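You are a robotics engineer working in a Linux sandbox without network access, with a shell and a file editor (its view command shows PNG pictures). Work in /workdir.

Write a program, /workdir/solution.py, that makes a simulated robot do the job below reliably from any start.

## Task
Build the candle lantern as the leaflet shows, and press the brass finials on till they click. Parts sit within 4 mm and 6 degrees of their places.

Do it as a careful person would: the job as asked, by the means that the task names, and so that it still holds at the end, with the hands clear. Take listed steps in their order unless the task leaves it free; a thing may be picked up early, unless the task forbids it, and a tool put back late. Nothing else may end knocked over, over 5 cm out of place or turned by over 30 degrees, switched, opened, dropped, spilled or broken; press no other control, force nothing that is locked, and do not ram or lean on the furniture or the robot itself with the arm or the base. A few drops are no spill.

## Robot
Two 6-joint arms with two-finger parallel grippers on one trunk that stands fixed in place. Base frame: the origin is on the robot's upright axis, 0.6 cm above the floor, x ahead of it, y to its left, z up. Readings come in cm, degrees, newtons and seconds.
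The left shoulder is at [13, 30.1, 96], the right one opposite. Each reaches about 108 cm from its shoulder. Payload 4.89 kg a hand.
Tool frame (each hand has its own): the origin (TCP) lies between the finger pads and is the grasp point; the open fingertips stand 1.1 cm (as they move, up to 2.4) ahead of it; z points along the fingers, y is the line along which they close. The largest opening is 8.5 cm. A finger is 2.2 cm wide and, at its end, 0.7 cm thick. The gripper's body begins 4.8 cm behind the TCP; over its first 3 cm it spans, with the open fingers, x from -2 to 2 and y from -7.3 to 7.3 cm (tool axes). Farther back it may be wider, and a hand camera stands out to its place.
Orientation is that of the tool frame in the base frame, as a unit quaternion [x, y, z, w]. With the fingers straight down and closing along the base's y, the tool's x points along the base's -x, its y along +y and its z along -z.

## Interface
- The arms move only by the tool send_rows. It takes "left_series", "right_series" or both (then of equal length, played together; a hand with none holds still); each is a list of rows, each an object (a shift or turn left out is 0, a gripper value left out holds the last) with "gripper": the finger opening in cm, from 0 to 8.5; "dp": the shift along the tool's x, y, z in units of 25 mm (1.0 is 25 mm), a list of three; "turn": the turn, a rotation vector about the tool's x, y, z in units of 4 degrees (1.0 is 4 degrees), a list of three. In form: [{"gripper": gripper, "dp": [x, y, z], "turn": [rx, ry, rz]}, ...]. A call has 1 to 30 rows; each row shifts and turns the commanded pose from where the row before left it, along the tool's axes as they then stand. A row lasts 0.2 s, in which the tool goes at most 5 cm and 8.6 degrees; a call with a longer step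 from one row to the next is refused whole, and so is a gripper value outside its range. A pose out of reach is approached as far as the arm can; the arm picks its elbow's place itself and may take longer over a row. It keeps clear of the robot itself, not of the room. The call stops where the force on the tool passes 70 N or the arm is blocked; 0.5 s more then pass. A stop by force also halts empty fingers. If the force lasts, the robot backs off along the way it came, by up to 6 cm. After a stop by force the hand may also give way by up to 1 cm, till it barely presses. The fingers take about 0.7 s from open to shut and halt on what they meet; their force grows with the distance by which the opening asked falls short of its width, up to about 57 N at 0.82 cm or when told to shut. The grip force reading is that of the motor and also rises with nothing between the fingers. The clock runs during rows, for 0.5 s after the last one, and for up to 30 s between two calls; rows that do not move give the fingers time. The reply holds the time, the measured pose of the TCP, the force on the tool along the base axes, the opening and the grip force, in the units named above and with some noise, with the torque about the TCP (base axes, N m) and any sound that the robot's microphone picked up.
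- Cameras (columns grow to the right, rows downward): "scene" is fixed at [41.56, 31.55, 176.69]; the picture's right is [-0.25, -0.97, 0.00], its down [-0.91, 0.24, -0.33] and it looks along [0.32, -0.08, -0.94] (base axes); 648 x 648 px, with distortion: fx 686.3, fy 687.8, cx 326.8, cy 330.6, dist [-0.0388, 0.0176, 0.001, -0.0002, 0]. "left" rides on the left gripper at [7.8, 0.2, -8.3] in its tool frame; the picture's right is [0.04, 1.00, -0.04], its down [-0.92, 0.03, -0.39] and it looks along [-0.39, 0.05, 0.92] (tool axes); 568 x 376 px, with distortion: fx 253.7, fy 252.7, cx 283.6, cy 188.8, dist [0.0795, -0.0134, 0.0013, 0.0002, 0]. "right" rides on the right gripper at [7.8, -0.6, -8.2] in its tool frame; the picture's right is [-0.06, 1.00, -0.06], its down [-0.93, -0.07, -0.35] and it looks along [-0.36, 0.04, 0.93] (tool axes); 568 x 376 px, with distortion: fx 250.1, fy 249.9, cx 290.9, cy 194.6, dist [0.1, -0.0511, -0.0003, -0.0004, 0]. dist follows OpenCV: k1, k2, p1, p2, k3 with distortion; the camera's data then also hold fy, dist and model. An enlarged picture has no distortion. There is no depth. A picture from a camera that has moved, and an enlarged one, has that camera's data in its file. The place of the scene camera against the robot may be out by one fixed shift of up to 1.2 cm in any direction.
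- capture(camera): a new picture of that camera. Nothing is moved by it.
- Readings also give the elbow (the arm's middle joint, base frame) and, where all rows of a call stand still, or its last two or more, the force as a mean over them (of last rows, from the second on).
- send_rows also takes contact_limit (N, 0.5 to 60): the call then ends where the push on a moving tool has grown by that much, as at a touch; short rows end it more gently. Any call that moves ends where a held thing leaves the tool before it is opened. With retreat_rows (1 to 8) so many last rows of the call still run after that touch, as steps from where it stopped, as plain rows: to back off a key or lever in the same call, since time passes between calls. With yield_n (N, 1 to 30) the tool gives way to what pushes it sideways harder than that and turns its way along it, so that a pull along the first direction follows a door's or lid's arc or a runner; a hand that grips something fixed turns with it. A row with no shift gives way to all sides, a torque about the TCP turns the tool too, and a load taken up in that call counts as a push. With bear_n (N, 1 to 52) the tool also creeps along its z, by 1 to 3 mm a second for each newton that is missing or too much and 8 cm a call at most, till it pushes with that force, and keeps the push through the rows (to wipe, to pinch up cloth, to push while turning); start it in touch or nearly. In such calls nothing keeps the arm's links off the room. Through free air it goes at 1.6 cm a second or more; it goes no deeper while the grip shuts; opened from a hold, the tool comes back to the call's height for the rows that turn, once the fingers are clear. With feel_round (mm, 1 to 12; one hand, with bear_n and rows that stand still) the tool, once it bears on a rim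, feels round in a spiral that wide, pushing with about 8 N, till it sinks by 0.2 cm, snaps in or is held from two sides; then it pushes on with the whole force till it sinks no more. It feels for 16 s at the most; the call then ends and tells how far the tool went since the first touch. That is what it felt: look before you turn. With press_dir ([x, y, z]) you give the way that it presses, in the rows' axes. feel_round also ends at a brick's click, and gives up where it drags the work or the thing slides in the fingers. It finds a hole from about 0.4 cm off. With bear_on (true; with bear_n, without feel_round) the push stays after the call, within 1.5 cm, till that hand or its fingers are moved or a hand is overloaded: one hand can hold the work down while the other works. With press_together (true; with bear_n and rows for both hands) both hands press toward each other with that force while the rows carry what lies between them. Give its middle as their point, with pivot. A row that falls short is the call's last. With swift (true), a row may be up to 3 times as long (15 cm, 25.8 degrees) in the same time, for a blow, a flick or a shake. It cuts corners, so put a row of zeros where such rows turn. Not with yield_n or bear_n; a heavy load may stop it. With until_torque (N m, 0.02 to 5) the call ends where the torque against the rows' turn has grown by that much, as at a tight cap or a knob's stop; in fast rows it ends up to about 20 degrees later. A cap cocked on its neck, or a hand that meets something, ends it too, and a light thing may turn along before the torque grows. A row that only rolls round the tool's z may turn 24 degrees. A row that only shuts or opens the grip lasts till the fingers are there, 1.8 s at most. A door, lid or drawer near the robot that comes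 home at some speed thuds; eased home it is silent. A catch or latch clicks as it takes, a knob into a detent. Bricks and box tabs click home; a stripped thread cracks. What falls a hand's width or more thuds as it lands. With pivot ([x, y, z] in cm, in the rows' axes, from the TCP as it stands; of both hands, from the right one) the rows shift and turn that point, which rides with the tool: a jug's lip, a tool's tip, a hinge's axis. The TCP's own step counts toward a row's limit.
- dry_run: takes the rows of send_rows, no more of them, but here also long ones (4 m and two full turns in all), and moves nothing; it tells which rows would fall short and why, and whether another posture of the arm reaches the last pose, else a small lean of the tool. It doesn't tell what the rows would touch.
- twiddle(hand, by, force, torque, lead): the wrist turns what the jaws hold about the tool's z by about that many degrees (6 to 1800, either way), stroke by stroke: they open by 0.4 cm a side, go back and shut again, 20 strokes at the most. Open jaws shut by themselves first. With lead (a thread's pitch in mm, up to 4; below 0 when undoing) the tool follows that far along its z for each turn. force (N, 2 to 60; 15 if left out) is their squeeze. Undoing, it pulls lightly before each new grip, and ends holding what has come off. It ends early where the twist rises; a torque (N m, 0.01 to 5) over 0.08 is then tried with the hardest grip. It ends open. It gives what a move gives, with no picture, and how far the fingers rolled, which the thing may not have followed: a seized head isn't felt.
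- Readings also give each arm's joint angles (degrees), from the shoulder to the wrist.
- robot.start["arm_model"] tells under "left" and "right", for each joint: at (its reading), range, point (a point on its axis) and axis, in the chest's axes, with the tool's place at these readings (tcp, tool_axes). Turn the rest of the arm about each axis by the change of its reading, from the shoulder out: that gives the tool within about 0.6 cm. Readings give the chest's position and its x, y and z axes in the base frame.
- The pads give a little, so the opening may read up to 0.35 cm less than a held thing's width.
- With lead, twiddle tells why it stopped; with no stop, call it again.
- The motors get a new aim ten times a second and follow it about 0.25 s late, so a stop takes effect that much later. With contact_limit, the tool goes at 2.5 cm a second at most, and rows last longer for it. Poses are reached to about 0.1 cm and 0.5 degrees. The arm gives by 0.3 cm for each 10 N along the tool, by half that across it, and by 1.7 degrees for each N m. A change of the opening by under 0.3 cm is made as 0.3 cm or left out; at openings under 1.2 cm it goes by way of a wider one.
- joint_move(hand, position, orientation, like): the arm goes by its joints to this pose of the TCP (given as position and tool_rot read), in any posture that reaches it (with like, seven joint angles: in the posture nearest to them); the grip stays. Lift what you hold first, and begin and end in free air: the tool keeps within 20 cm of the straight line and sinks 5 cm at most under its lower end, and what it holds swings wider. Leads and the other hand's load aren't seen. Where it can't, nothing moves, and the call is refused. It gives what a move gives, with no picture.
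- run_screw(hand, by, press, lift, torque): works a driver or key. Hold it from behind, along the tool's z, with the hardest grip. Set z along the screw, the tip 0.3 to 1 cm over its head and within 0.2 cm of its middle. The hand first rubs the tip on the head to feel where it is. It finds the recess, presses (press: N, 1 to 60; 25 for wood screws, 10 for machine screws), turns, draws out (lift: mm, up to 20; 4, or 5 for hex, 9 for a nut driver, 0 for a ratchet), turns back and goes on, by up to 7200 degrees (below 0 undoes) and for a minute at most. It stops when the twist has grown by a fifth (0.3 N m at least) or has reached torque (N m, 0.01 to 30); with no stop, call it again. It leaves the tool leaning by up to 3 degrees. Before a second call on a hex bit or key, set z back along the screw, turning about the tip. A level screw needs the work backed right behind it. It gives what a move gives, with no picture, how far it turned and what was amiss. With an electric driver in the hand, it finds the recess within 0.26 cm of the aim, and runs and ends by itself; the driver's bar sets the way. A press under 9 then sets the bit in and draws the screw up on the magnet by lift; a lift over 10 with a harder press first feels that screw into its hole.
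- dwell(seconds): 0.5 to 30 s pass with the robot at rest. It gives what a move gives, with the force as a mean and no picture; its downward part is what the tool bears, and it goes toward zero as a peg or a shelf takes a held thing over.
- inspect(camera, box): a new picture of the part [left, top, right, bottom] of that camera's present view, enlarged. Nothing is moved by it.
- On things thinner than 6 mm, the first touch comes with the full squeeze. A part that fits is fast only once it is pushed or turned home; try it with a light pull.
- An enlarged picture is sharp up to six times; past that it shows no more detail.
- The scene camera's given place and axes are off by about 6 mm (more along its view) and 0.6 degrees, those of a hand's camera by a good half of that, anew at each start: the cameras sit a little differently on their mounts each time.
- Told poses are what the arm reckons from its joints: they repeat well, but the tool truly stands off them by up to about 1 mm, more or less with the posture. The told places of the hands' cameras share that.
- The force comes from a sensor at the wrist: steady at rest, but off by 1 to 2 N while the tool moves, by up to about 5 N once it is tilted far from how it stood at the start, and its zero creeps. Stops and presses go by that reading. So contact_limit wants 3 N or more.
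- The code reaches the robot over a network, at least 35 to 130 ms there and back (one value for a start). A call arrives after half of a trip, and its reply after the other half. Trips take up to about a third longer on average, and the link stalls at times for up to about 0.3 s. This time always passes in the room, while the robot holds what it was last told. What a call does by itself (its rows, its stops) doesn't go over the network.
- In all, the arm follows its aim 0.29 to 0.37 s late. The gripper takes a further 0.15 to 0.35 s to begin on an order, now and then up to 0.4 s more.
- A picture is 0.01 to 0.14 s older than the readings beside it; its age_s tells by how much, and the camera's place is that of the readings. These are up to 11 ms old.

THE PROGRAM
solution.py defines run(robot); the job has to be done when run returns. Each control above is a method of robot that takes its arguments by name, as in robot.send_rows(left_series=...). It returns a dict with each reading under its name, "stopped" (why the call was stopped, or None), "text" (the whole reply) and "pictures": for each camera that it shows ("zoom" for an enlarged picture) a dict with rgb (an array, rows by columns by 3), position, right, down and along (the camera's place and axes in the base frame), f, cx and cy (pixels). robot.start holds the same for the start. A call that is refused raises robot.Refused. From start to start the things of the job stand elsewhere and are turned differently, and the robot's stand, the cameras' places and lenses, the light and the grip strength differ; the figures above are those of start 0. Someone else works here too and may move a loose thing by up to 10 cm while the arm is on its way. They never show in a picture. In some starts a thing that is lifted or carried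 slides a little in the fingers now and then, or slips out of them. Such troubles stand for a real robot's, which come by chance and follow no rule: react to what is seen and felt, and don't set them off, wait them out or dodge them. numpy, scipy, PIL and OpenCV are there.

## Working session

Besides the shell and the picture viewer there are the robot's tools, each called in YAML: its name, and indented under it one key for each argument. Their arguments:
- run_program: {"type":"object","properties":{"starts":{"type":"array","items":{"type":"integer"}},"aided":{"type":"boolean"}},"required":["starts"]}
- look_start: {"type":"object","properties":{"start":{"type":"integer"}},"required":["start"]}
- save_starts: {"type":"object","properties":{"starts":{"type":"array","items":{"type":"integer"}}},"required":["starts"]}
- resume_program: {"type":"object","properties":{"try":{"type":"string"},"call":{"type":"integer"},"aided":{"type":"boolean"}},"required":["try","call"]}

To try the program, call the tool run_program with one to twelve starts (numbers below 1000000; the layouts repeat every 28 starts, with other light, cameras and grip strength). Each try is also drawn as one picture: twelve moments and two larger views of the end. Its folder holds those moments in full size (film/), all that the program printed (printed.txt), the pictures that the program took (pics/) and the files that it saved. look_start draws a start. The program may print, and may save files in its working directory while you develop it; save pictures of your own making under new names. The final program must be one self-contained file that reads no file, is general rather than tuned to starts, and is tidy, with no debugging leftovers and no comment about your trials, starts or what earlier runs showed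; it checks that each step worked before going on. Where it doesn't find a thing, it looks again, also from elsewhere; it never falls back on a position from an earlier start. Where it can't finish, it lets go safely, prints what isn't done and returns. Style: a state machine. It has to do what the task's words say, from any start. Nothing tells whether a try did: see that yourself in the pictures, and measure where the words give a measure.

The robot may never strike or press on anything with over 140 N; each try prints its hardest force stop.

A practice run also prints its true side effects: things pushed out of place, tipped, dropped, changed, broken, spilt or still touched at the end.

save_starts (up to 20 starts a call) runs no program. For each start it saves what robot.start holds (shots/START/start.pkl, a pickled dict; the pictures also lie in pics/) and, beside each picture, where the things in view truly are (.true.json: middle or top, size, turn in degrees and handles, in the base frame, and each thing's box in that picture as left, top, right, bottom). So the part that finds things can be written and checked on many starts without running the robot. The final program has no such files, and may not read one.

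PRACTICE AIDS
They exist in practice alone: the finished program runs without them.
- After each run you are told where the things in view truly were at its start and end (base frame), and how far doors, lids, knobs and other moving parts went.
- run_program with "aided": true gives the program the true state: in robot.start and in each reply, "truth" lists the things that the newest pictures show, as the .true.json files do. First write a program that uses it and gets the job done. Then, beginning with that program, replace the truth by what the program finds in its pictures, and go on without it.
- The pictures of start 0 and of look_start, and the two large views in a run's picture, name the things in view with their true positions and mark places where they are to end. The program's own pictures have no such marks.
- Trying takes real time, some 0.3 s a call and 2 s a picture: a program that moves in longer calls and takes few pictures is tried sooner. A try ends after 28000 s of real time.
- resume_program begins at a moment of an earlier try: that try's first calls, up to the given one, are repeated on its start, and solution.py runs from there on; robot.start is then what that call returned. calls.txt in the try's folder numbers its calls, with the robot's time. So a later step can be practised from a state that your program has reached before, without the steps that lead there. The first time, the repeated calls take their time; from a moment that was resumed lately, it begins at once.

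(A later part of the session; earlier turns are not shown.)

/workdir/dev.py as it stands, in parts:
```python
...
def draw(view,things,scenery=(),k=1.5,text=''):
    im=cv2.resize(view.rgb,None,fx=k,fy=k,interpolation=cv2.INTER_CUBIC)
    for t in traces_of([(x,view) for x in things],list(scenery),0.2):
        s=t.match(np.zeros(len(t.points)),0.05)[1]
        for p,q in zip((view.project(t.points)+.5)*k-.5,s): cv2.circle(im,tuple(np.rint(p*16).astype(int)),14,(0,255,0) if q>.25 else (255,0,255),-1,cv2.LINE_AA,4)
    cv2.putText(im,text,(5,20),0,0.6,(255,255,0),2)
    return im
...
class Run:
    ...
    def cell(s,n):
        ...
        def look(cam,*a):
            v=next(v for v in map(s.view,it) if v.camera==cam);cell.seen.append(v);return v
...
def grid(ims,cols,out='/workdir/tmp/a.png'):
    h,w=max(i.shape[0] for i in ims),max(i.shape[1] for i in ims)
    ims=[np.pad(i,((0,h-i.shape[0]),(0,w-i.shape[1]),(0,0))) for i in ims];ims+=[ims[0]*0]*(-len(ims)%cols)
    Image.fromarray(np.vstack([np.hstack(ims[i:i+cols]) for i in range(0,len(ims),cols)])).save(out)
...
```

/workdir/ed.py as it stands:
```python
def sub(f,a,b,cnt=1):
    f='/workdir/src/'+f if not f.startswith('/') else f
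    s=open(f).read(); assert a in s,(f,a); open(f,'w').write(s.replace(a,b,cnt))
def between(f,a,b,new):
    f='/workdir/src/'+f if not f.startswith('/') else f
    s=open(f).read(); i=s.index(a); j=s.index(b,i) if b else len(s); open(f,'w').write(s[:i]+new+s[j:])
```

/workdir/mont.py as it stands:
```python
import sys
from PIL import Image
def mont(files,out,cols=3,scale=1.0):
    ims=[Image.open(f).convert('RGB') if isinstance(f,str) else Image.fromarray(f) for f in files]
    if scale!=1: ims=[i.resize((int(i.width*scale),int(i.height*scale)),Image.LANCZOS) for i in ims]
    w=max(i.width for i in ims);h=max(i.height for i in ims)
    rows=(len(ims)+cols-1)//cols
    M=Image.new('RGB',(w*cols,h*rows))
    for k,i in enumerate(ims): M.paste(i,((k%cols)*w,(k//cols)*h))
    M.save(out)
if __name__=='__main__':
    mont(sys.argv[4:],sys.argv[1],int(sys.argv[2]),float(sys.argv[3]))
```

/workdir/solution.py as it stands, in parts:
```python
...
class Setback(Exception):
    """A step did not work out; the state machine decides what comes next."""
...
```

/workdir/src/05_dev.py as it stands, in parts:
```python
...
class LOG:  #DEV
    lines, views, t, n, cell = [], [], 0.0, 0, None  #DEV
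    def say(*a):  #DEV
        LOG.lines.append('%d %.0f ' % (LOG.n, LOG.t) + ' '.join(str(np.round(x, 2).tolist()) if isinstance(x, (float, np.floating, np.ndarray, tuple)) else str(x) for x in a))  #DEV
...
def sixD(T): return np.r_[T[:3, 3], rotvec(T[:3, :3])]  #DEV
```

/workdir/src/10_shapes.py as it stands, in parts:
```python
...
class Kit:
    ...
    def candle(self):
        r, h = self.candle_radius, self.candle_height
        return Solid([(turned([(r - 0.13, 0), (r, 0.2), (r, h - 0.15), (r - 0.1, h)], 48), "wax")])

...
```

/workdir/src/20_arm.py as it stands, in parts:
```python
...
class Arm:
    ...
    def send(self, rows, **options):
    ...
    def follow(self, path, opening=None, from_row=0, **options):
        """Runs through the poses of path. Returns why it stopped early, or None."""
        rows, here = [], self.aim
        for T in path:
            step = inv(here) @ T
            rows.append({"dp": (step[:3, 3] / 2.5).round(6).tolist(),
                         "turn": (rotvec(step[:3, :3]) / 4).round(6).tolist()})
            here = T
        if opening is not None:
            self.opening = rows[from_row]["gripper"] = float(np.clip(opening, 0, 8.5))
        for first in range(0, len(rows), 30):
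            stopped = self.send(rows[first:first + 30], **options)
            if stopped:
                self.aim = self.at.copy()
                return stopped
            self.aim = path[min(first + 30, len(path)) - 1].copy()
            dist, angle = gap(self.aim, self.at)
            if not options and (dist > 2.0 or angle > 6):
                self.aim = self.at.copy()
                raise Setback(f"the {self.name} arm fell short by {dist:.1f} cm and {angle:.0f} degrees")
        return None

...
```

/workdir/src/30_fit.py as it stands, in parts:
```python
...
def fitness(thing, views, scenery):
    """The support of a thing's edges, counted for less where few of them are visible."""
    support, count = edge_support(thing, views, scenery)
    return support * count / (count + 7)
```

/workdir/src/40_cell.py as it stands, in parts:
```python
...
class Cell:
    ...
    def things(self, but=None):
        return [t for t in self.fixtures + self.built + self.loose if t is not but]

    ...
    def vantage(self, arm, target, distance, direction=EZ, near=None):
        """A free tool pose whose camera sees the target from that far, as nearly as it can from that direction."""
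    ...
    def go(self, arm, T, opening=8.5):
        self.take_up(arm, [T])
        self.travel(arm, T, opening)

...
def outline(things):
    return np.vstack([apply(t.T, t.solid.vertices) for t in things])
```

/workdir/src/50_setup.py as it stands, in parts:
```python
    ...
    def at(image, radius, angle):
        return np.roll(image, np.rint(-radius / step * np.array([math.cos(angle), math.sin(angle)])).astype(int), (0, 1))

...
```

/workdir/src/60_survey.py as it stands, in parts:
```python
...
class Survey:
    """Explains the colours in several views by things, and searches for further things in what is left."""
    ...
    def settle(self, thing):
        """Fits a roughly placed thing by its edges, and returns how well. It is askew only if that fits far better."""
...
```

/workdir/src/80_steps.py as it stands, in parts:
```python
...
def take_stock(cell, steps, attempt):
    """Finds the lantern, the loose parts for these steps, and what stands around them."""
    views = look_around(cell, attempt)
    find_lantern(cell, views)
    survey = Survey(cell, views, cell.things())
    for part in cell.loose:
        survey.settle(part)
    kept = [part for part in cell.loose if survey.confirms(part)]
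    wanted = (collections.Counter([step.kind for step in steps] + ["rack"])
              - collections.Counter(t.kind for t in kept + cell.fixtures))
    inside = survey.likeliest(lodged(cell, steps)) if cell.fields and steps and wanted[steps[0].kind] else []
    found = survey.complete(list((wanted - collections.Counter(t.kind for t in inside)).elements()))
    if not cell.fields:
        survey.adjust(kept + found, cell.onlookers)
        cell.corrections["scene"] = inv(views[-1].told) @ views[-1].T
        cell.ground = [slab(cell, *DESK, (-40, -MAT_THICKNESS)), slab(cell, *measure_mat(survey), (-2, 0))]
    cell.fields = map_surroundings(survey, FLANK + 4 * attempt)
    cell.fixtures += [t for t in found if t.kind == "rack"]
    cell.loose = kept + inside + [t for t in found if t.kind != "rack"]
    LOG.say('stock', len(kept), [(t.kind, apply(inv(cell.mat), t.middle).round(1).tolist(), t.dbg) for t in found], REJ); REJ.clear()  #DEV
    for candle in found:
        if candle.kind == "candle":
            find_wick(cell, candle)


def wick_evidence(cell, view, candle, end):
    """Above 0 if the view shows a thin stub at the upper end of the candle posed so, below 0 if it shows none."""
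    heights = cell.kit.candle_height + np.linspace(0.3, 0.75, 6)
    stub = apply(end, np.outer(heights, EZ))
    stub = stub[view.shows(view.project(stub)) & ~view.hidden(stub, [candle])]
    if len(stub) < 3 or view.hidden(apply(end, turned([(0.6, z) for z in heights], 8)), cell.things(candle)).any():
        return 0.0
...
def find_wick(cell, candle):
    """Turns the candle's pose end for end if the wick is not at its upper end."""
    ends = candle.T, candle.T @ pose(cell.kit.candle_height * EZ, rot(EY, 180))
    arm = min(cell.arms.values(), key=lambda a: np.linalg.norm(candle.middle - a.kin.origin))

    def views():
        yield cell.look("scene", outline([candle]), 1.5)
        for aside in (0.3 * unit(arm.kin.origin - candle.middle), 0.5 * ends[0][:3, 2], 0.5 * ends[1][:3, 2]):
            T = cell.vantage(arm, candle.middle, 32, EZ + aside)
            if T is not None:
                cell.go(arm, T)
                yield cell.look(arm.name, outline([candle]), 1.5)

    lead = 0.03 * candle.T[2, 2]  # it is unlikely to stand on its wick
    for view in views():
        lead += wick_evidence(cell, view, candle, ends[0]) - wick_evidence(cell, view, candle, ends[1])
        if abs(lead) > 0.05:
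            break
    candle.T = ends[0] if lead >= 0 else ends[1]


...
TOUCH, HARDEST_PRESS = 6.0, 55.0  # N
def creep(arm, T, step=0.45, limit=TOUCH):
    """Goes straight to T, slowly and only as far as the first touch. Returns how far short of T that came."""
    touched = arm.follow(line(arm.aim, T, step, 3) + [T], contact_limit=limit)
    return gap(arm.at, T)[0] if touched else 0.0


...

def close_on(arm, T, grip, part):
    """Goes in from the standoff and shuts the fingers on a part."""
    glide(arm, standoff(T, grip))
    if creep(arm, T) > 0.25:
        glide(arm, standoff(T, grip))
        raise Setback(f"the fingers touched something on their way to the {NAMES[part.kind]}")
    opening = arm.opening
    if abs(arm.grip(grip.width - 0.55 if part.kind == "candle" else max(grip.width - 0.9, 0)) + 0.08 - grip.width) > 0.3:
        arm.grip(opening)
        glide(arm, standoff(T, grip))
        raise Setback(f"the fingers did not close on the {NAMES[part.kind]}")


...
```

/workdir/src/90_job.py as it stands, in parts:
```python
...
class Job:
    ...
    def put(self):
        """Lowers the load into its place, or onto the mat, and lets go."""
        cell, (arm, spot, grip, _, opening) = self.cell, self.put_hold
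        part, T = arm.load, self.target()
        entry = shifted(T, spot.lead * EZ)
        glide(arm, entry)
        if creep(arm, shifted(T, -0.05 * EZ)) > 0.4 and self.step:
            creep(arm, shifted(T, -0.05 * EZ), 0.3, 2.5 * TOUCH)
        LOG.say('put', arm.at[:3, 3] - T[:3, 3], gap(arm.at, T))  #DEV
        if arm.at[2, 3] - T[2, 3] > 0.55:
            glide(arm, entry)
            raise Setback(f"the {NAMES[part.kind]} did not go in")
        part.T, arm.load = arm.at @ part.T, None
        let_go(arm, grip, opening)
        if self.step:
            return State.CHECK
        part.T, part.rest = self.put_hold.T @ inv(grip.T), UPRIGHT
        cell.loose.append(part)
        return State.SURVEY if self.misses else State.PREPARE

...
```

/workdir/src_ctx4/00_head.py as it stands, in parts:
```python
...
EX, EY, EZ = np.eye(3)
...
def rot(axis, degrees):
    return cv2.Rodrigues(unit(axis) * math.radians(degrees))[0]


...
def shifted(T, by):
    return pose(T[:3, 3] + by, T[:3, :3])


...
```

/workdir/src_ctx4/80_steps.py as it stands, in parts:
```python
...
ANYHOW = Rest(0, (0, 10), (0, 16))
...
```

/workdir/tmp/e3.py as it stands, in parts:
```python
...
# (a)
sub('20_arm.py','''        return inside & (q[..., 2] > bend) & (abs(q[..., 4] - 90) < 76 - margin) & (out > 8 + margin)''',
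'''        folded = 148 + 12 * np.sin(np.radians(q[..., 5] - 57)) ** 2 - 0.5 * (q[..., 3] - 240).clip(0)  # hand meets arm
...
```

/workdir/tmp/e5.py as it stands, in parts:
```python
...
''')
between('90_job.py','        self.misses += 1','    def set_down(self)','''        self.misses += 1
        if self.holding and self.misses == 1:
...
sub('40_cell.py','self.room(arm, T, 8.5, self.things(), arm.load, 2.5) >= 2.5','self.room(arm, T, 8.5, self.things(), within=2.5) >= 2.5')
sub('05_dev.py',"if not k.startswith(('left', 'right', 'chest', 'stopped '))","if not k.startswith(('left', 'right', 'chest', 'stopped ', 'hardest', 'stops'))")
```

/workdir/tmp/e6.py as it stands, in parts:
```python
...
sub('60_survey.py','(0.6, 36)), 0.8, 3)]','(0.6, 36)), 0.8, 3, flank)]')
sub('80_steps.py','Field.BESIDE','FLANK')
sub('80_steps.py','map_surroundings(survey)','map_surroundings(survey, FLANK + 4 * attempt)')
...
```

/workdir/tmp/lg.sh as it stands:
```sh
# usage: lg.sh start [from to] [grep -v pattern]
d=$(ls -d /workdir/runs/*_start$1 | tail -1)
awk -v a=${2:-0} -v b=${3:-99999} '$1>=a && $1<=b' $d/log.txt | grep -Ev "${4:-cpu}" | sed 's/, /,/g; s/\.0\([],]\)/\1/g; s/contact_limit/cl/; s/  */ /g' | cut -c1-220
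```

```bash
cd /workdir && cp -r src src_ctx5 && python3 - <<'E'
exec(open('ed.py').read())
sub('80_steps.py','''def close_on(arm, T, grip, part):''','''def insert(arm, T):
    """Lowers the load till the tool is at T; where the load meets a rim, the tool feels round for the way in."""
    creep(arm, T)
    for _ in range(2):
        if arm.at[2, 3] - T[2, 3] > 0.45:
            arm.follow([arm.aim] * 2, bear_n=10, feel_round=3, press_dir=(-arm.at[2, :3]).round(4).tolist())
            arm.aim = arm.at.copy()


def close_on(arm, T, grip, part):''')
sub('90_job.py','''        if creep(arm, shifted(T, -0.05 * EZ)) > 0.4 and self.step:
            creep(arm, shifted(T, -0.05 * EZ), 0.3, 2.5 * TOUCH)
''','''        (insert if self.step else creep)(arm, shifted(T, -0.05 * EZ))
''')
sub('80_steps.py','''    for candle in found:
        if candle.kind == "candle":
            find_wick(cell, candle)

''','''    for part in cell.loose:
        if part not in inside and (part.rest is ANYHOW or attempt and part in found):
            look_closer(cell, part)
        if part.kind == "candle" and (attempt or part in found):
            find_wick(cell, part)


def close_views(cell, part, asides):
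    """Yields enlarged views of a part, taken by the nearer hand from above and so much aside."""
    arm = min(cell.arms.values(), key=lambda a: np.linalg.norm(part.middle - a.kin.origin))
    for aside in asides:
        T = cell.vantage(arm, part.middle, 32, EZ + aside)
        if T is not None:
            cell.go(arm, T)
            yield cell.look(arm.name, outline([part]), 1.5)


def look_closer(cell, part):
    """Fits a part that has fallen or lies askew anew, as seen from three sides."""
    views = list(close_views(cell, part, [0.6 * rot(EZ, yaw) @ EX for yaw in (80, 180, 280)]))
    seen = part.at(part.T)
    if Survey(cell, views, cell.things(but=part)).settle(seen) > 0.7:
        part.T, part.rest = seen.T, seen.rest
    LOG.say('closer', part.kind, len(views), fitness(seen, views, cell.things(but=part)), sixD(inv(cell.mat) @ seen.T))  #DEV

''')
between('80_steps.py','''    arm = min(cell.arms.values(), key=lambda a: np.linalg.norm(candle.middle - a.kin.origin))''','''        lead += wick''','''    asides = -0.3 * EX, 0.5 * ends[0][:3, 2], 0.5 * ends[1][:3, 2]
    lead = 0.03 * candle.T[2, 2]  # it is unlikely to stand on its wick
    for view in itertools.chain([cell.look("scene", outline([candle]), 1.5)], close_views(cell, candle, asides)):
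''')
E
cat ed.py; sed -n '/^def find_wick/,/^def without/p' src/80_steps.py; cat src/50_setup.py
```

```text
def sub(f,a,b,cnt=1):
    f='/workdir/src/'+f if not f.startswith('/') else f
    s=open(f).read(); assert a in s,(f,a); open(f,'w').write(s.replace(a,b,cnt))
def between(f,a,b,new):
    f='/workdir/src/'+f if not f.startswith('/') else f
    s=open(f).read(); i=s.index(a); j=s.index(b,i) if b else len(s); open(f,'w').write(s[:i]+new+s[j:])
def find_wick(cell, candle):
    """Turns the candle's pose end for end if the wick is not at its upper end."""
    ends = candle.T, candle.T @ pose(cell.kit.candle_height * EZ, rot(EY, 180))
    asides = -0.3 * EX, 0.5 * ends[0][:3, 2], 0.5 * ends[1][:3, 2]
    lead = 0.03 * candle.T[2, 2]  # it is unlikely to stand on its wick
    for view in itertools.chain([cell.look("scene", outline([candle]), 1.5)], close_views(cell, candle, asides)):
        lead += wick_evidence(cell, view, candle, ends[0]) - wick_evidence(cell, view, candle, ends[1])
        if abs(lead) > 0.05:
            break
    candle.T = ends[0] if lead >= 0 else ends[1]


def without_spin(part, before):

# ---------------------------------------------------------------- finding the base, calibrating the cameras

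DESK_HEIGHT = 77.0  # only where the search for the base begins; the cameras measure the true height
DESK = (-42, 70), (-120, 120)  # ranges of x and y about the base within which the arms keep above the desk


def ring_candidates(view, height):
    """Places at this height where a bright ring lies on a darker ground, the likeliest first."""
    step, corner = 0.2, np.array([45.0, -45.0])
    grid = np.mgrid[0:375, 0:700].transpose(1, 2, 0) * step + corner
    pixels = view.project(np.dstack([grid, np.full(grid.shape[:2], height)]))
    green = np.log(sample(cv2.GaussianBlur(view.rgb[..., 1].astype(np.float32), (0, 0), 0.6), pixels) + 10)
    bright = cv2.dilate(green, np.ones((3, 3)))

    def at(image, radius, angle):
        return np.roll(image, np.rint(-radius / step * np.array([math.cos(angle), math.sin(angle)])).astype(int), (0, 1))

    score = sum((at(bright, 2.65, a) - np.maximum(at(bright, 1.7, a), at(bright, 3.6, a))).clip(-0.3, 0.3)
                for a in np.arange(24) * math.pi / 12)
    score = cv2.GaussianBlur(score, (0, 0), 1)
    peaks = np.argwhere((score == ndimage.maximum_filter(score, 15)) & (score > 1.5))
    peaks = sorted(peaks, key=lambda peak: -score[tuple(peak)])[:3]
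    return [np.r_[grid[tuple(peak)], height] for peak in peaks]


def find_base(view, kit, height):
    """The bare base in a view, by its brass ring and its sockets; its upper face is near the given height."""
    grey = view.rgb.mean(2, dtype=np.float32)
    sockets = np.vstack([square(0.4, 0, a * kit.pitch, b * kit.pitch) for a, b in QUADRANTS])
    for ring in ring_candidates(view, height + kit.ring_height):
        poses = [pose(ring - kit.ring_height * EZ, rot(EZ, yaw)) for yaw in range(-45, 45, 2)]
        dark = sample(grey, view.project(np.array([apply(T, sockets) for T in poses])), 255).mean(1)
        base = Thing(kit.solids["base"], poses[dark.argmin()], "base", rest=UPRIGHT)
        if fit_by_sight(base, view):
            return base
    return None


def fit_by_sight(base, view):
    """Fits the base to one view, with most play along the line of sight."""
    sight = base.T[:3, 3] - view.T[:3, 3]
    frame = pose(base.T[:3, 3], turn_onto(EZ, sight))
    play = Play([base], (1, 1, 0.06 * np.linalg.norm(sight)), 2.5, frame)
    fit([(base, view)], [play], [], (1.2, 0.5, 0.2))
    support, count = edge_support(base, [view], [])
    return support > 0.7 and count > 100


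def sight_pads(cell, arm):
    """Corrects the place of a hand's camera by its picture of the finger pads."""
    marks = Thing(pads(arm.width), arm.at)
    view = cell.look(arm.name, outline([marks]))
    view.screens = []
    fit([(marks, view)], [Play([view], 0.5, 0.1)], [], (1.2, 0.5, 0.2))
    if edge_support(marks, [view], [])[0] < 0.45:
        return []
    cell.corrections[arm.name] = inv(view.told) @ view.T
    return [(marks, view)]


def slab(cell, x, y, z):
    return Thing(Solid([(block(x, y, z), "")], spacing=20), cell.mat)


def set_base(cell, base):
    """Takes the base as standing level there, and the mat's frame from it."""
    base.T = pose(base.T[:3, 3], rot(EZ, heading(base.T[:3, 0])))
    cell.built = [base]
    cell.mat = shifted(base.T, -cell.kit.base_height * EZ)
    cell.ground = [slab(cell, *DESK, (-40, 0))]


def first_sight(cell):
    """Finds the base roughly; if the scene camera does not show it, the hands draw back and look too."""
    for attempt in range(3):
        for camera in ("scene",) + HANDS:
            view = cell.look(camera)
            base = find_base(view, cell.kit, DESK_HEIGHT + cell.kit.base_height)
            if base is not None:
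                sight = base.T[:3, 3] - view.T[:3, 3]
                base.T = shifted(base.T, sight * (DESK_HEIGHT + cell.kit.base_height - base.T[2, 3]) / sight[2])
                return set_base(cell, base)
        for arm in cell.arms.values():
            side = arm.kin.side
            T = pose((45 + 8 * attempt, 15 + side * (42 - 10 * attempt), 112), tool_down(-25 * side, 25, -25 * side))
            arm.follow(arm.swing(arm.aim, T) + [T])
    raise Setback("the lantern's base was not found")


def learn_tint(cell, view):
    """Notes the colour in which this camera shows the mat around the base."""
    points = apply(cell.mat, np.array([(x, y, 0) for x in np.arange(-13, 7, 0.5) for y in np.arange(-13, 13, 0.5)]))
    points = points[view.shows(view.project(points)) & ~view.hidden(points, [Thing(cell.base.solid, cell.base.T, fuzz=1)])]
    tint = tints(sample(cv2.blur(view.rgb, (3, 3)), view.project(points)[None])[0])
    similar = abs(tint[:, None, :2] - tint[:, :2]).max(2) < 0.02
    tint = tint[similar[similar.sum(1).argmax()]]
    cell.mat_tints[view.camera] = np.r_[np.median(tint[:, :2], 0), np.percentile(tint[:, 2], 75)].astype(np.float32)


def calibrate(cell, attempt):
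    """Measures the base's place, the parts' scale and the true places of all three cameras."""
    arm = min(cell.arms.values(), key=lambda a: np.linalg.norm(cell.mat[:3, 3] - a.kin.origin) - 5 * a.kin.side)
    pairs, views, poses = [], [], []
    for direction in ((-0.3, 0, 1), (-0.4, -0.6, 1), (-0.2, 0.6, 1), (-0.9, 0, 1), (-0.6, 0.3, 1)):
        T = cell.vantage(arm, cell.base.T[:3, 3], 32, cell.mat[:3, :3] @ rot(EZ, wrap(35 * attempt, 120)) @ direction)
        if T is None:
            continue
        cell.go(arm, shifted(T, max(cell.table + 19 - T[2, 3], 0) * EZ))
        pairs += sight_pads(cell, arm)
        view = cell.look(arm.name, outline(cell.built), 2 if views else 5)
        base = find_base(view, cell.kit, cell.base.T[2, 3])
        if base is not None:
            views.append(view)
            poses.append(inv(view.T) @ base.T)
            set_base(cell, base)
        if len(views) >= 3 and pairs:
            break
    else:
        raise Setback("the hand camera did not show the base and the fingers")
    every = views + [view for _, view in pairs]
    for view in every:
        view.T = view.told @ cell.corrections[arm.name]
    rows = np.vstack([np.column_stack([np.eye(3), -v.T[:3, :3] @ T[:3, 3]]) for v, T in zip(views, poses)])
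    *place, scale = np.linalg.lstsq(rows, np.concatenate([v.T[:3, 3] for v in views]), rcond=None)[0]
    base = cell.base.at(pose(place, cell.base.T[:3, :3]))
    for reach in (0.5, 0.25, 0.15, 0.15):
        base.solid = Kit(scale).solids["base"]
        growth = Growth(base, 0.02)
        plays = [Play([base], 0.5, (0, 0, 1)), Play(every, 0.3, 0.5), growth]
        fit(pairs + [(base, view) for view in views], plays, [], (reach,))
        scale *= growth.factor
    cell.kit = Kit(scale)
    base.solid = cell.kit.solids["base"]
    if min(edge_support(base, [view], [])[0] for view in views) < 0.7:
        raise Setback("the views of the base do not agree")
    cell.corrections[arm.name] = inv(views[0].told) @ views[0].T
    set_base(cell, base)
    learn_tint(cell, views[0])
    return arm


def calibrate_onlooker(cell, camera):
    """Corrects another camera's place by its picture of the measured base."""
    pairs = sight_pads(cell, cell.arms[camera]) if camera in cell.arms else []
    view = cell.look(camera, outline([cell.base]), 3)
    every = [view] + [v for _, v in pairs]
    play = Play(every, 0.1, 0.7, pairs[0][0].T) if pairs else Play(every, 1.0, 0.7)
    fit([(cell.base, view)], [play], [], (3.5, 1.2, 0.4))
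    fit(pairs + [(cell.base, view)], [play], [], (0.25, 0.15))
    support, count = edge_support(cell.base, [view], [])
    if support < 0.6 or count < 80:
        return False
    cell.corrections[camera] = inv(view.told) @ view.T
    learn_tint(cell, view)
    return True
```

```bash
cd /workdir && python3 - <<'E'
exec(open('ed.py').read())
sub('80_steps.py','''part.kind == "candle" and (attempt or part in found):''','''part.kind == "candle" and part in found:''')
sub('20_arm.py','''        for first in range(0, len(rows), 30):
''','''        if self.load and len(rows) > 11 and not options and LOG.dice(self).random() < LOG.INJECT.get(self.load.kind, 0):  #DEV
            k = LOG.dice(self).integers(1, min(len(rows), 28) - 4); rows = rows[:k + 5]; rows[k]['gripper'] = self.width + 0.9; LOG.say('INJECT', self.load.kind, k); LOG.INJECT[self.load.kind] *= 0.4; self.load = None  #DEV
            self.send(rows); self.aim = self.at.copy(); raise Setback('INJECTED drop')  #DEV
        for first in range(0, len(rows), 30):
''')
sub('05_dev.py','''    def say(*a):''','''    INJECT, rng = dict(post=0.3, candle=0.5, teal=0.25, red=0.25, top=0.5, finial=0.2), None  #DEV
    def dice(arm):  #DEV
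        LOG.rng = LOG.rng or np.random.default_rng(int(arm.robot.start['pictures']['scene']['rgb'].sum())); return LOG.rng  #DEV
    def say(*a):''')
E
cat src/*.py > solution.py; python3 tmp/lint.py | grep -v "in top" | head -20
```

```text
unused globals {'run'}
unused methods []
unused attrs {'way', 'total', 'tested', 'filled'}
long [311, 339, 355, 734, 1049, 1126, 1620, 1717, 2112]
```

run_program:
  starts: [4]

```text
start 4: the program ran to its end; ended at 1315 s after 606 calls; force stops 0; side effects: none; picture: runs/020_start4/film.png
truly, at the start (base frame, cm): grooved post middle [86.5, 47.2, 84.6], turned 92.0 degrees; grooved post middle [86.7, 41.3, 84.6], turned 88.0 degrees; grooved post middle [80.0, 46.9, 84.6], turned -84.0 degrees; grooved post middle [80.3, 41.0, 84.6], turned 92.0 degrees; teal slat middle [91.4, -12.0, 80.1], turned 92.0 degrees; teal slat middle [70.4, 43.6, 80.1], turned 92.0 degrees; teal slat middle [77.9, -12.5, 80.1], turned 92.0 degrees; teal slat middle [88.0, -12.1, 80.1], turned 92.0 degrees; red slat middle [81.3, -12.4, 80.1], turned -88.0 degrees; red slat middle [75.5, 42.6, 80.1], turned -81.0 degrees; red slat middle [74.6, -12.6, 80.1], turned -88.0 degrees; red slat middle [84.7, -12.2, 80.1], turned 92.0 degrees; pillar candle middle [66.0, 42.6, 81.7], turned 2.0 degrees; lantern top middle [70.0, 2.3, 82.4], turned 116.0 degrees; brass finial middle [90.2, 34.7, 78.9], turned 166.0 degrees; brass finial middle [68.4, 29.9, 78.9], turned -172.0 degrees
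truly, at the end (base frame, cm): grooved post middle [78.9, 12.0, 84.8], turned 93.0 degrees; grooved post middle [89.2, 12.5, 84.8], turned 3.0 degrees; grooved post middle [78.5, 22.3, 84.8], turned -87.0 degrees; grooved post middle [88.8, 22.8, 84.8], turned 92.0 degrees; teal slat middle [78.7, 17.2, 82.5], turned -88.0 degrees; teal slat middle [89.0, 17.6, 82.5], turned -87.0 degrees; teal slat middle [84.1, 12.3, 82.5], turned -178.0 degrees; teal slat middle [83.7, 22.5, 82.5], turned 2.0 degrees; red slat middle [83.7, 22.5, 87.0], turned 2.0 degrees; red slat middle [84.1, 12.2, 87.0], turned -177.0 degrees; red slat middle [89.0, 17.6, 87.0], turned -87.0 degrees; red slat middle [78.7, 17.2, 87.0], turned 92.0 degrees; pillar candle middle [83.8, 17.5, 84.1], turned -19.0 degrees; lantern top middle [83.9, 17.4, 92.9], turned 92.0 degrees; brass finial middle [78.5, 22.3, 91.6], turned 158.0 degrees; brass finial middle [78.9, 12.0, 91.6], turned 176.0 degrees
tiers [ 0.04  -0.074]
62 carry: INJECTED drop
94 carry: INJECTED drop
158 pick: the post is not where it was
222 carry: INJECTED drop
411 carry: INJECTED drop
461 carry: INJECTED drop
The lantern is built, and all four finials clicked.
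t 1315 n 606 cpu 285
```

```bash
cd /workdir && bash tmp/lg.sh 4 38 700 'cpu|freer|lantern|colour|refit|press|> ' | grep -v " put " | cut -c1-120; bash tmp/lg.sh 4 | grep feel_round | cut -c1-200
```

```text
38 52 stock 0 [('top',[-14.4,-14.4,4.7],(0.84,1555,0.87)),('candle',[-16.5,26,3.9],(0.77,610,0.74)),('post',[4,29.8,7],(
39 52 wick scene 0.10000000149011612
39 52 move left post post [0.18,1.1] [0,1.8] [-10,40,74,114,90,-7] [4,56,44,100,90,7] [0,0,8.41,0,180,0]
55 111 move left post post [9.51,1.8] [10,1.8] [-15,36,84,130,88,-9] [12,56,48,113,92,14] [-0.18,0,8.39,0,170,0]
61 124 INJECT post 1
62 126 SETBACK INJECTED drop
81 159 likeliest [0.27,-1.11] [0.29,-0.5] [0.3,-0.57] [0.32,-1.08]
81 159 stock 16 [('post',[-3.2,30.5,6.8],(0.8,784,0.62))] [('post',(0.43,649,0.22)),('post',(0.45,733,0.26)),('post',(0.
87 202 closer post 3 0.96 [-2.46,29.99,2.76,-12.35,-2.76,89.11]
87 202 move left post post [10.01,1.1] [10,1.8] [-14,44,70,124,88,-11] [12,56,47,113,92,14] [-0.18,0,8.39,0,170,0]
93 218 INJECT post 11
94 223 SETBACK INJECTED drop
114 258 likeliest [0.26,-1.01] [0.27,-1.01] [0.28,-1.04] [0.28,-1.04]
114 258 stock 16 [('post',[4.6,12.4,6.8],(0.83,1736,0.58))] []
120 300 closer post 3 0.96 [-2.46,29.97,2.79,-12.2,-2.89,88.32]
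126 309 closer post 3 0.94 [4.76,12.35,1.81,-0.34,0.14,8.32]
126 309 move left post post [19.4,1.8] [20,1.8] [-10,41,80,140,86,-12] [5,58,44,105,70,-81] [-0.36,0,8.34,0,160,0]
141 338 move left post post [0.37,1.8] [0,1.8] [-1,53,52,104,90,10] [13,46,63,109,90,15] [0,0,8.41,0,180,0]
156 366 move left post post [11.33,1.8] [0,1.8] [-18,34,86,128,82,-16] [5,41,73,113,90,8] [0,0,8.41,0,180,0]
158 370 SETBACK the post is not where it was
178 407 likeliest [0.28,-1.06] [0.28,-1.07] [0.35,-1.04] [0.29,-1.05]
178 407 stock 14 [('post',[-2.3,29.9,6.7],(0.87,617,0.59))] [('post',(0.48,583,0.07))]
184 447 closer post 3 0.95 [-2.28,29.79,2.09,-0.24,0.11,88.6]
184 447 move left post post [0.24,1.8] [0,1.8] [-14,40,74,114,90,-13] [5,41,72,113,90,8] [0,0,8.41,0,180,0]
199 473 move left candle candle [0.67,1.8] [0,1.8] [-13,26,104,129,90,-4] [8,51,56,107,90,-4] [0,0,6.8,0,180,0]
214 498 move left teal teal [8.8,1.8] [9,0.7] [26,65,37,106,82,-61] [5,58,45,104,81,-82] [-0.24,0,2.98,0,171,0]
221 515 INJECT teal 11
222 519 SETBACK INJECTED drop
242 549 likeliest [0.5,-1.03] [0.57,-1.05] [0.53,-1.05] [0.54,-1.04]
242 549 stock 12 [('teal',[-0.3,-12.9,2.2],(0.89,1099,0.9))] []
249 588 closer teal 3 0.95 [-0.3,-12.79,2.06,-0.19,-0.22,-90.18]
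249 588 move left teal teal [8.87,1.8] [9,0.7] [-10,33,97,131,99,83] [5,58,45,104,81,-82] [-0.24,0,2.98,0,171,0]
265 620 move left teal teal [0.26,1.8] [0,0.7] [17,62,42,104,90,-71] [12,54,51,105,90,14] [0,0,3,0,180,0]
280 648 move right teal None [17.35,1.8] [18,1.8] [16,69,29,94,107,-76] [8,41,79,106,79,37] [0.34,0,2.49,-0,-162,-0]
294 680 move left teal teal [0,1.8] [0,0.7] [33,57,51,108,90,3] [4,49,61,110,90,7] [0,0,3,0,180,0]
310 712 move left teal None [44.35,1.8] [45,1.8] [14,79,22,117,48,112] [2,43,82,97,127,-48] [3.09,0,2.54,-0,-135,-0]
325 748 move left teal teal [0,1.8] [0,0.7] [-14,27,106,133,90,-74] [9,44,69,114,90,-78] [0,0,3,0,180,0]
340 776 move left red red [0.04,1.8] [0,1.1] [30,64,37,101,90,-58] [7,59,37,96,90,-80] [0,0,2.55,0,180,0]
356 804 move left red red [0.1,1.1] [0,1.1] [-12,38,87,126,90,87] [12,53,48,101,90,14] [0,0,2.55,0,180,0]
373 838 move left red red [17.63,1.8] [18,1.1] [23,67,36,111,74,-63] [5,40,79,137,92,8] [-0.34,0,2.49,0,162,0]
389 868 move left red red [26.4,1.8] [27,1.1] [20,70,32,114,66,-65] [0,40,77,119,63,-87] [-0.5,0,2.43,0,153,0]
404 896 move left top top [0.32,1.8] [0,1.8] [22,42,73,115,90,-42] [8,48,47,95,90,-79] [0,0,7.87,0,180,0]
410 908 INJECT top 7
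411 911 SETBACK INJECTED drop
430 939 likeliest [0.33,-0.82] [0.33,-0.79] [0.34,-0.82] [0.33,-0.83]
430 939 stock 4 [('top',[-12,-11,5.1],(0.79,1885,0.82))] []
437 970 closer top 3 0.79 [-11.74,-10.73,1.64,5.57,-3.5,-65.95]
437 970 move left top top [6.22,1.8] [0,1.8] [20,40,76,121,95,-43] [8,48,47,95,90,-79] [0,0,7.87,0,180,0]
452 997 move left finial finial [48.59,1.8] [40,1.1] [-12,44,87,100,50,48] [-7,60,35,79,53,-115] [-1.52,0,2.61,0,140,0]
460 1016 INJECT finial 18
461 1022 SETBACK INJECTED drop
480 1053 likeliest [0.3,-0.97] [0.26,-1.07] [0.43,-1.11] [0.28,-1.11]
480 1053 stock 3 [('finial',[-14.2,1.8,1.1],(0.86,366,0.78))] []
487 1084 closer finial 3 0.96 [-15.47,2.17,0.77,70.05,54.55,61.76]
487 1084 move left finial finial [27.16,1.1] [60,1.8] [-10,50,79,152,74,-35] [-11,47,83,163,37,129] [1.54,0,2.39,-0,-120
489 1091 move left finial finial [20.31,1.8] [70,1.8] [1,34,101,136,110,89] [-12,52,83,179,28,137] [1.67,0,2.11,-0,-110,
511 1132 move left finial None [3.33,1.8] [10,1.8] [9,39,88,124,90,-2] [32,48,74,127,99,-119] [-1.56,0,1.77,0,100,0]
525 1168 move right finial finial [20,1.8] [70,1.8] [18,37,104,160,86,-12] [15,68,53,182,46,159] [1.67,0,2.11,-0,-110,-0
555 1230 move left finial finial [19.52,1.8] [70,1.8] [-2,42,81,103,88,6] [13,46,105,220,90,0] [-1.67,0,2.11,0,110,0]
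579 1269 move left finial finial [10.38,1.8] [80,1.8] [-3,69,29,88,93,-17] [1,50,110,240,79,-2] [-1.56,0,1.77,0,100,0]
51 108 > left 2 {'bear_n': 10,'feel_round': 3,'press_dir': [0.0062,-0.0078,1]} [88.64,22.72,88.62] w 2.35 F [-0.6,-0.7,4.8] {'stopped': 'stopped in row 2 (left hand): it sank and bears again,or is hel
```

run_program:
  starts: [7,9,11,29]

```text
start 7: the program ran to its end; ended at 950 s after 394 calls; force stops 0; side effects: lantern slat6 was dropped, not set down; picture: runs/021_start7/film.png
truly, at the start (base frame, cm): grooved post middle [83.3, 61.4, 83.7], turned 94.0 degrees; grooved post middle [83.8, 55.4, 83.7], turned 94.0 degrees; grooved post middle [76.9, 60.9, 83.7], turned 94.0 degrees; grooved post middle [77.3, 54.9, 83.7], turned -84.0 degrees; teal slat middle [81.0, 2.8, 79.2], turned -95.0 degrees; teal slat middle [83.4, 1.7, 79.2], turned 94.0 degrees; teal slat middle [88.2, 0.3, 79.2], turned -84.0 degrees; teal slat middle [70.6, 57.4, 79.2], turned 94.0 degrees; red slat middle [73.3, 1.0, 79.2], turned -86.0 degrees; red slat middle [90.2, 2.2, 79.2], turned -86.0 degrees; red slat middle [76.7, 1.2, 79.2], turned 94.0 degrees; red slat middle [65.1, 57.0, 79.2], turned 95.0 degrees; pillar candle middle [67.0, 64.3, 80.8], turned -174.0 degrees; lantern top middle [69.1, 13.7, 81.5], turned 132.0 degrees; brass finial middle [80.9, 48.6, 77.9], turned -123.0 degrees; brass finial middle [70.4, 39.5, 77.9], turned 62.0 degrees
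truly, at the end (base frame, cm): grooved post middle [76.8, 25.8, 83.9], turned 94.0 degrees; grooved post middle [87.1, 26.6, 83.9], turned 95.0 degrees; grooved post middle [76.0, 36.1, 83.9], turned 94.0 degrees; grooved post middle [86.4, 36.9, 83.9], turned -86.0 degrees; teal slat middle [81.2, 36.5, 81.6], turned 5.0 degrees; teal slat middle [82.0, 26.2, 81.6], turned -176.0 degrees; teal slat middle [76.4, 31.0, 81.6], turned -86.0 degrees; teal slat middle [86.7, 31.7, 81.6], turned -86.0 degrees; red slat middle [73.3, 1.0, 79.2], turned -86.0 degrees; red slat middle [90.2, 2.2, 79.2], turned -86.0 degrees; red slat middle [85.5, 30.1, 83.7], turned -177.0 degrees; red slat middle [65.1, 57.0, 79.2], turned 95.0 degrees; pillar candle middle [81.6, 31.4, 83.2], turned 160.0 degrees; lantern top middle [69.1, 13.7, 81.5], turned 132.0 degrees; brass finial middle [81.0, 48.5, 78.0], turned -34.0 degrees; brass finial middle [70.6, 39.4, 77.9], turned -27.0 degrees
tiers [ 0.05  -0.087]
76 carry: INJECTED drop
155 carry: INJECTED drop
252 carry: INJECTED drop
280 plan: there is no way to bring a red slat to its place
308 plan: there is no way to bring a red slat to its place
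329 plan: there is no way to bring a red slat to its place
354 plan: there is no way to bring a red slat to its place
373 plan: there is no way to bring a red slat to its place
394 plan: there is no way to bring a red slat to its place
Not done: 4 x red slat not put in, 1 x top not put in, 4 x finial not put in.
t 950 n 394 cpu 366

start 9: the program ran to its end; ended at 1364 s after 647 calls; force stops 0; side effects: none; picture: runs/021_start9/film.png
truly, at the start (base frame, cm): grooved post middle [96.5, 38.5, 84.8], turned 80.0 degrees; grooved post middle [95.4, 32.6, 84.8], turned 80.0 degrees; grooved post middle [90.1, 39.6, 84.8], turned 80.0 degrees; grooved post middle [89.0, 33.7, 84.8], turned 80.0 degrees; teal slat middle [88.2, -20.8, 80.2], turned 80.0 degrees; teal slat middle [78.2, -19.0, 80.2], turned -100.0 degrees; teal slat middle [74.8, -18.3, 80.2], turned 80.0 degrees; teal slat middle [83.2, 37.9, 80.2], turned -100.0 degrees; red slat middle [83.4, -20.2, 80.2], turned 81.0 degrees; red slat middle [81.5, -19.6, 80.2], turned -100.0 degrees; red slat middle [69.9, -17.3, 80.2], turned 75.0 degrees; red slat middle [79.8, 38.5, 80.2], turned 80.0 degrees; pillar candle middle [72.7, 23.3, 81.9], turned 123.0 degrees; lantern top middle [73.1, -4.6, 82.6], turned 177.0 degrees; brass finial middle [97.3, 26.6, 79.0], turned 116.0 degrees; brass finial middle [78.7, 23.2, 79.0], turned 32.0 degrees
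truly, at the end (base frame, cm): grooved post middle [78.1, 16.0, 85.0], turned 87.0 degrees; grooved post middle [88.5, 15.5, 85.0], turned 87.0 degrees; grooved post middle [77.6, 5.6, 85.0], turned 88.0 degrees; grooved post middle [88.0, 5.1, 85.0], turned 87.0 degrees; teal slat middle [77.8, 10.7, 82.6], turned 88.0 degrees; teal slat middle [83.3, 15.7, 82.6], turned -2.0 degrees; teal slat middle [82.8, 5.4, 82.6], turned -3.0 degrees; teal slat middle [88.3, 10.3, 82.6], turned 88.0 degrees; red slat middle [82.8, 5.4, 87.2], turned -3.0 degrees; red slat middle [88.2, 10.3, 87.2], turned -92.0 degrees; red slat middle [77.8, 10.7, 87.2], turned -93.0 degrees; red slat middle [83.3, 15.7, 87.2], turned -2.0 degrees; pillar candle middle [83.1, 10.5, 84.3], turned 141.0 degrees; lantern top middle [83.0, 10.5, 93.2], turned 88.0 degrees; brass finial middle [77.6, 5.6, 91.9], turned 139.0 degrees; brass finial middle [78.1, 16.0, 91.9], turned 169.0 degrees
tiers [ 0.043 -0.082]
112 pick: the candle is not where it was
149 carry: INJECTED drop
251 carry: INJECTED drop
301 carry: the part slipped out of the fingers
337 carry: INJECTED drop
506 carry: INJECTED drop
The lantern is built, and all four finials clicked.
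t 1364 n 647 cpu 253

start 11: the program ran to its end; ended at 598 s after 250 calls; force stops 0; side effects: lantern candle was dropped, not set down; picture: runs/021_start11/film.png
truly, at the start (base frame, cm): grooved post middle [84.4, 64.1, 83.7], turned 96.0 degrees; grooved post middle [85.0, 58.4, 83.7], turned 96.0 degrees; grooved post middle [78.2, 63.4, 83.7], turned -82.0 degrees; grooved post middle [78.9, 57.8, 83.7], turned 96.0 degrees; red slat middle [86.5, 7.5, 79.4], turned 96.0 degrees; red slat middle [72.4, 59.9, 79.4], turned -84.0 degrees; red slat middle [89.7, 7.8, 79.4], turned 96.0 degrees; red slat middle [69.3, 59.6, 79.4], turned 96.0 degrees; teal slat middle [92.9, 8.2, 79.4], turned 96.0 degrees; teal slat middle [80.1, 6.8, 79.4], turned 96.0 degrees; teal slat middle [76.9, 6.4, 79.4], turned 96.0 degrees; teal slat middle [83.3, 7.1, 79.4], turned -84.0 degrees; pillar candle middle [83.0, 48.1, 80.9], turned 117.0 degrees; lantern top middle [72.3, 20.1, 81.6], turned -130.0 degrees; brass finial middle [72.9, 52.8, 78.5], turned 133.0 degrees; brass finial middle [73.7, 44.0, 78.2], turned 24.0 degrees
truly, at the end (base frame, cm): grooved post middle [78.2, 39.9, 83.9], turned 97.0 degrees; grooved post middle [88.0, 41.0, 83.9], turned 97.0 degrees; grooved post middle [79.4, 30.1, 83.9], turned -83.0 degrees; grooved post middle [89.1, 31.2, 83.9], turned 97.0 degrees; red slat middle [86.5, 7.5, 79.4], turned 96.0 degrees; red slat middle [72.4, 59.9, 79.4], turned -84.0 degrees; red slat middle [89.7, 7.8, 79.4], turned 96.0 degrees; red slat middle [69.3, 59.6, 79.4], turned 96.0 degrees; teal slat middle [92.9, 8.2, 79.4], turned 96.0 degrees; teal slat middle [80.1, 6.8, 79.4], turned 96.0 degrees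; teal slat middle [76.9, 6.4, 79.4], turned 96.0 degrees; teal slat middle [83.3, 7.1, 79.4], turned -84.0 degrees; pillar candle middle [83.5, 35.8, 83.5], turned 115.0 degrees; lantern top middle [72.3, 20.1, 81.6], turned -130.0 degrees; brass finial middle [72.9, 52.8, 78.5], turned 133.0 degrees; brass finial middle [73.7, 43.9, 78.2], turned -65.0 degrees
tiers [-0.068  0.061]
108 carry: INJECTED drop
130 pick: the finial is not where it was
159 plan: there is no way to bring a candle to its place
179 plan: there is no way to bring a candle to its place
198 plan: there is no way to bring a candle to its place
218 plan: there is no way to bring a candle to its place
248 plan: there is no way to bring a candle to its place
Not done: 1 x candle not put in, 4 x red slat not put in, 4 x teal slat not put in, 1 x top not put in, 4 x finial not put in.
t 598 n 250 cpu 217

start 29: the program ran to its end; ended at 1566 s after 663 calls; force stops 0; side effects: lantern slat4 on the floor; lantern post1 was dropped, not set down; picture: runs/021_start29/film.png
truly, at the start (base frame, cm): grooved post middle [90.6, 47.2, 83.5], turned -92.0 degrees; grooved post middle [90.5, 41.3, 83.5], turned -91.0 degrees; grooved post middle [84.3, 47.2, 83.5], turned -91.0 degrees; grooved post middle [84.3, 41.4, 83.5], turned -91.0 degrees; teal slat middle [92.1, -10.7, 79.0], turned -91.0 degrees; teal slat middle [85.2, -10.3, 78.5], turned -87.0 degrees; teal slat middle [73.6, -10.0, 78.0], turned -90.0 degrees; teal slat middle [76.0, 44.4, 79.0], turned -90.0 degrees; red slat middle [86.8, -11.2, 79.1], turned -84.0 degrees; red slat middle [79.9, -10.7, 79.0], turned -84.0 degrees; red slat middle [77.0, -10.6, 79.1], turned -83.0 degrees; red slat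 middle [72.5, 44.5, 78.0], turned -91.0 degrees; pillar candle middle [66.8, 34.5, 80.6], turned -123.0 degrees; lantern top middle [74.1, 3.5, 81.3], turned -91.0 degrees; brass finial middle [80.8, 38.1, 77.8], turned 83.0 degrees; brass finial middle [74.8, 27.9, 77.8], turned -42.0 degrees
truly, at the end (base frame, cm): grooved post middle [81.0, 13.4, 83.7], turned -91.0 degrees; grooved post middle [91.3, 23.2, 83.7], turned -91.0 degrees; grooved post middle [81.2, 23.4, 83.7], turned -92.0 degrees; grooved post middle [91.1, 13.1, 83.7], turned -92.0 degrees; teal slat middle [91.2, 18.2, 81.4], turned -91.0 degrees; teal slat middle [86.3, 23.3, 81.4], turned 178.0 degrees; teal slat middle [81.2, 18.4, 81.4], turned 89.0 degrees; teal slat middle [86.1, 13.2, 81.4], turned -1.0 degrees; red slat middle [21.8, 66.7, 0.0], turned -43.0 degrees; red slat middle [91.2, 18.2, 85.8], turned 89.0 degrees; red slat middle [86.0, 13.3, 85.8], turned -1.0 degrees; red slat middle [86.3, 23.3, 85.8], turned 179.0 degrees; pillar candle middle [86.2, 18.3, 82.9], turned -125.0 degrees; lantern top middle [73.8, 3.7, 81.3], turned -91.0 degrees; brass finial middle [80.7, 38.3, 77.9], turned 83.0 degrees; brass finial middle [74.5, 28.1, 77.8], turned -31.0 degrees
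tiers [ 0.047 -0.086]
69 carry: INJECTED drop
164 carry: INJECTED drop
320 carry: INJECTED drop
400 carry: INJECTED drop
516 plan: no red slat is to be seen
536 plan: no red slat is to be seen
557 plan: no red slat is to be seen
584 plan: there is no way to bring a red slat to its place
610 plan: there is no way to bring a red slat to its place
631 plan: no red slat is to be seen
660 plan: no red slat is to be seen
Not done: 1 x red slat not put in, 1 x top not put in, 4 x finial not put in.
t 1566 n 663 cpu 530
```

```bash
cd /workdir && bash tmp/lg.sh 11 100 250 'cpu|freer|lantern|colour|refit|press|> ' | cut -c1-150; echo; bash tmp/lg.sh 7 250 400 'cpu|freer|lantern|colour|refit|press|> ' | cut -c1-150 | head -12;  echo; bash tmp/lg.sh 29 | grep -B2 -A2 " INJECT " | cut -c1-130; cat > tmp/x.py <<'E'
from dev import *
ims=[]
for s,a,b in ((11,150,160),(7,270,281)):
    r=Run(s)
    for n in [n for n in r.V if a<n<=b][-3:]:
        c=r.cell(n+8);v=r.view(n);ims.append(draw(v,c.loose,c.things(),0.75,f'{s} {n}'))
grid(ims,3)
E
./py tmp/x.py
```

```text
101 191 move left candle candle [0.22,1.1] [0,1.8] [-14,46,70,116,90,7] [-5,46,66,113,90,1] [0,0,6.47,0,180,0]
107 202 INJECT candle 9
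108 205 SETBACK INJECTED drop
128 238 likeliest [0.73,0.01] [0.33,-0.06] [0.38,-0.08] [0.76,0.02]
128 238 stock 13 [] []
128 238 move left finial None [15.03,0.7] [0,1.8] [-7,36,103,153,85,68] [-31,32,104,136,90,-1] [-1.79,0,1.43,0,90,0]
130 265 SETBACK the finial is not where it was
152 311 likeliest [0.37,-0.04] [0.76,0.09] [0.36,0.02] [0.77,0.1]
152 311 stock 12 [('finial',[-18.4,-1.1,1],(0.92,530,0.72))] [('finial',(0.29,616,-0.84)),('candle',(0.89,643,0.11))]
159 347 closer finial 3 0.95 [-19.22,-0.22,0.93,83.73,34.05,35.41]
159 347 SETBACK there is no way to bring a candle to its place
179 382 likeliest [0.39,0.1] [0.69,0.15] [0.82,0.14] [0.51,0.1]
179 382 stock 13 [] [('candle',(0.83,671,0.12))]
179 382 SETBACK there is no way to bring a candle to its place
198 429 likeliest [0.74,0.01] [0.74,0.01] [0.36,-0.1] [0.35,-0.1]
198 429 stock 13 [] [('candle',(0.85,621,0.03))]
198 429 SETBACK there is no way to bring a candle to its place
218 494 likeliest [0.73,0.09] [0.82,0.12] [0.39,0.05] [0.86,0.12]
218 494 stock 13 [] [('candle',(0.89,696,0.12))]
218 494 SETBACK there is no way to bring a candle to its place
241 556 stock 14 [] []
248 587 closer candle 3 0.8 [0.18,-0.24,2.76,-8.57,-6.11,-14.96]
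248 587 SETBACK there is no way to bring a candle to its place

251 539 INJECT red 14
252 544 SETBACK INJECTED drop
274 587 likeliest [0.46,-0.84] [0.59,-0.48] [0.58,-0.85] [0.52,-0.92]
274 587 stock 8 [('red',[3.4,-1,2.2],(0.68,99,0.24))] [('red',(0.51,218,0.27)),('red',(0.59,299,0.07)),('red',(0.54,246,0.52)),('red',(0.81,196,0.18))
280 629 closer red 3 0.71 [2.78,-1.09,1.8,98.47,-5.75,5.58]
280 629 SETBACK there is no way to bring a red slat to its place
302 667 likeliest [0.46,-0.87] [0.43,-0.85] [0.53,-0.52] [0.5,-0.81]
302 667 stock 8 [('red',[4.8,-1.3,0.9],(0.74,70,0.54))] [('red',(0.71,42,0.02)),('red',(0.57,170,0.24)),('red',(0.55,249,-0.07)),('red',(0.61,188,0.22
308 709 closer red 3 0.32 [4.51,-2,1.68,35.73,113.93,86.3]
308 709 SETBACK there is no way to bring a red slat to its place
329 747 stock 9 [] []
329 747 SETBACK there is no way to bring a red slat to its place

67 154 > left 1 [90.27,41.39,87.19] w 2.32 F [-0.3,0,1] 
68 155 > left 5 [90.26,41.38,89.56] w 2.32 F [0.3,0.5,0.4] 
68 155 INJECT post 16
69 160 > left 21 [91.25,23.16,91.64] w 3.2 F [0.3,0,0.6] {'heard': 'thud'}
69 160 SETBACK INJECTED drop
--
162 340 > right 1 [92.12,-11.06,81.43] w 0.55 F [1.6,1,0.4] 
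163 341 > right 4 [92.11,-11.08,83.19] w 0.55 F [1.4,1,-0.6] 
163 341 INJECT teal 22
164 347 > right 27 [69.53,22.16,85.02] w 1.47 F [0.3,-0.2,-0] {'heard': 'thud'}
164 347 SETBACK INJECTED drop
--
318 695 > left 1 [77.15,-10.16,81.25] w 2.83 F [-0.3,1,1.6] 
319 696 > left 4 [77.15,-10.14,82.9] w 2.83 F [-0.4,1,-0.1] 
319 696 INJECT red 3
320 699 > left 8 [76.51,-6.24,95.78] w 3.73 F [-1,1.1,0.2] {'heard': 'thud'}
320 699 SETBACK INJECTED drop
--
398 882 > right 1 [69.74,21.67,79.59] w 2.83 F [3,0.8,1.2] 
399 884 > right 4 [69.73,21.66,81.25] w 2.83 F [2.9,1.3,-0.5] 
399 884 INJECT red 11
400 888 > right 16 [69.56,8.06,92.84] w 3.73 F [4,1,-0.2] {'heard': 'thud'}
400 888 SETBACK INJECTED drop
```

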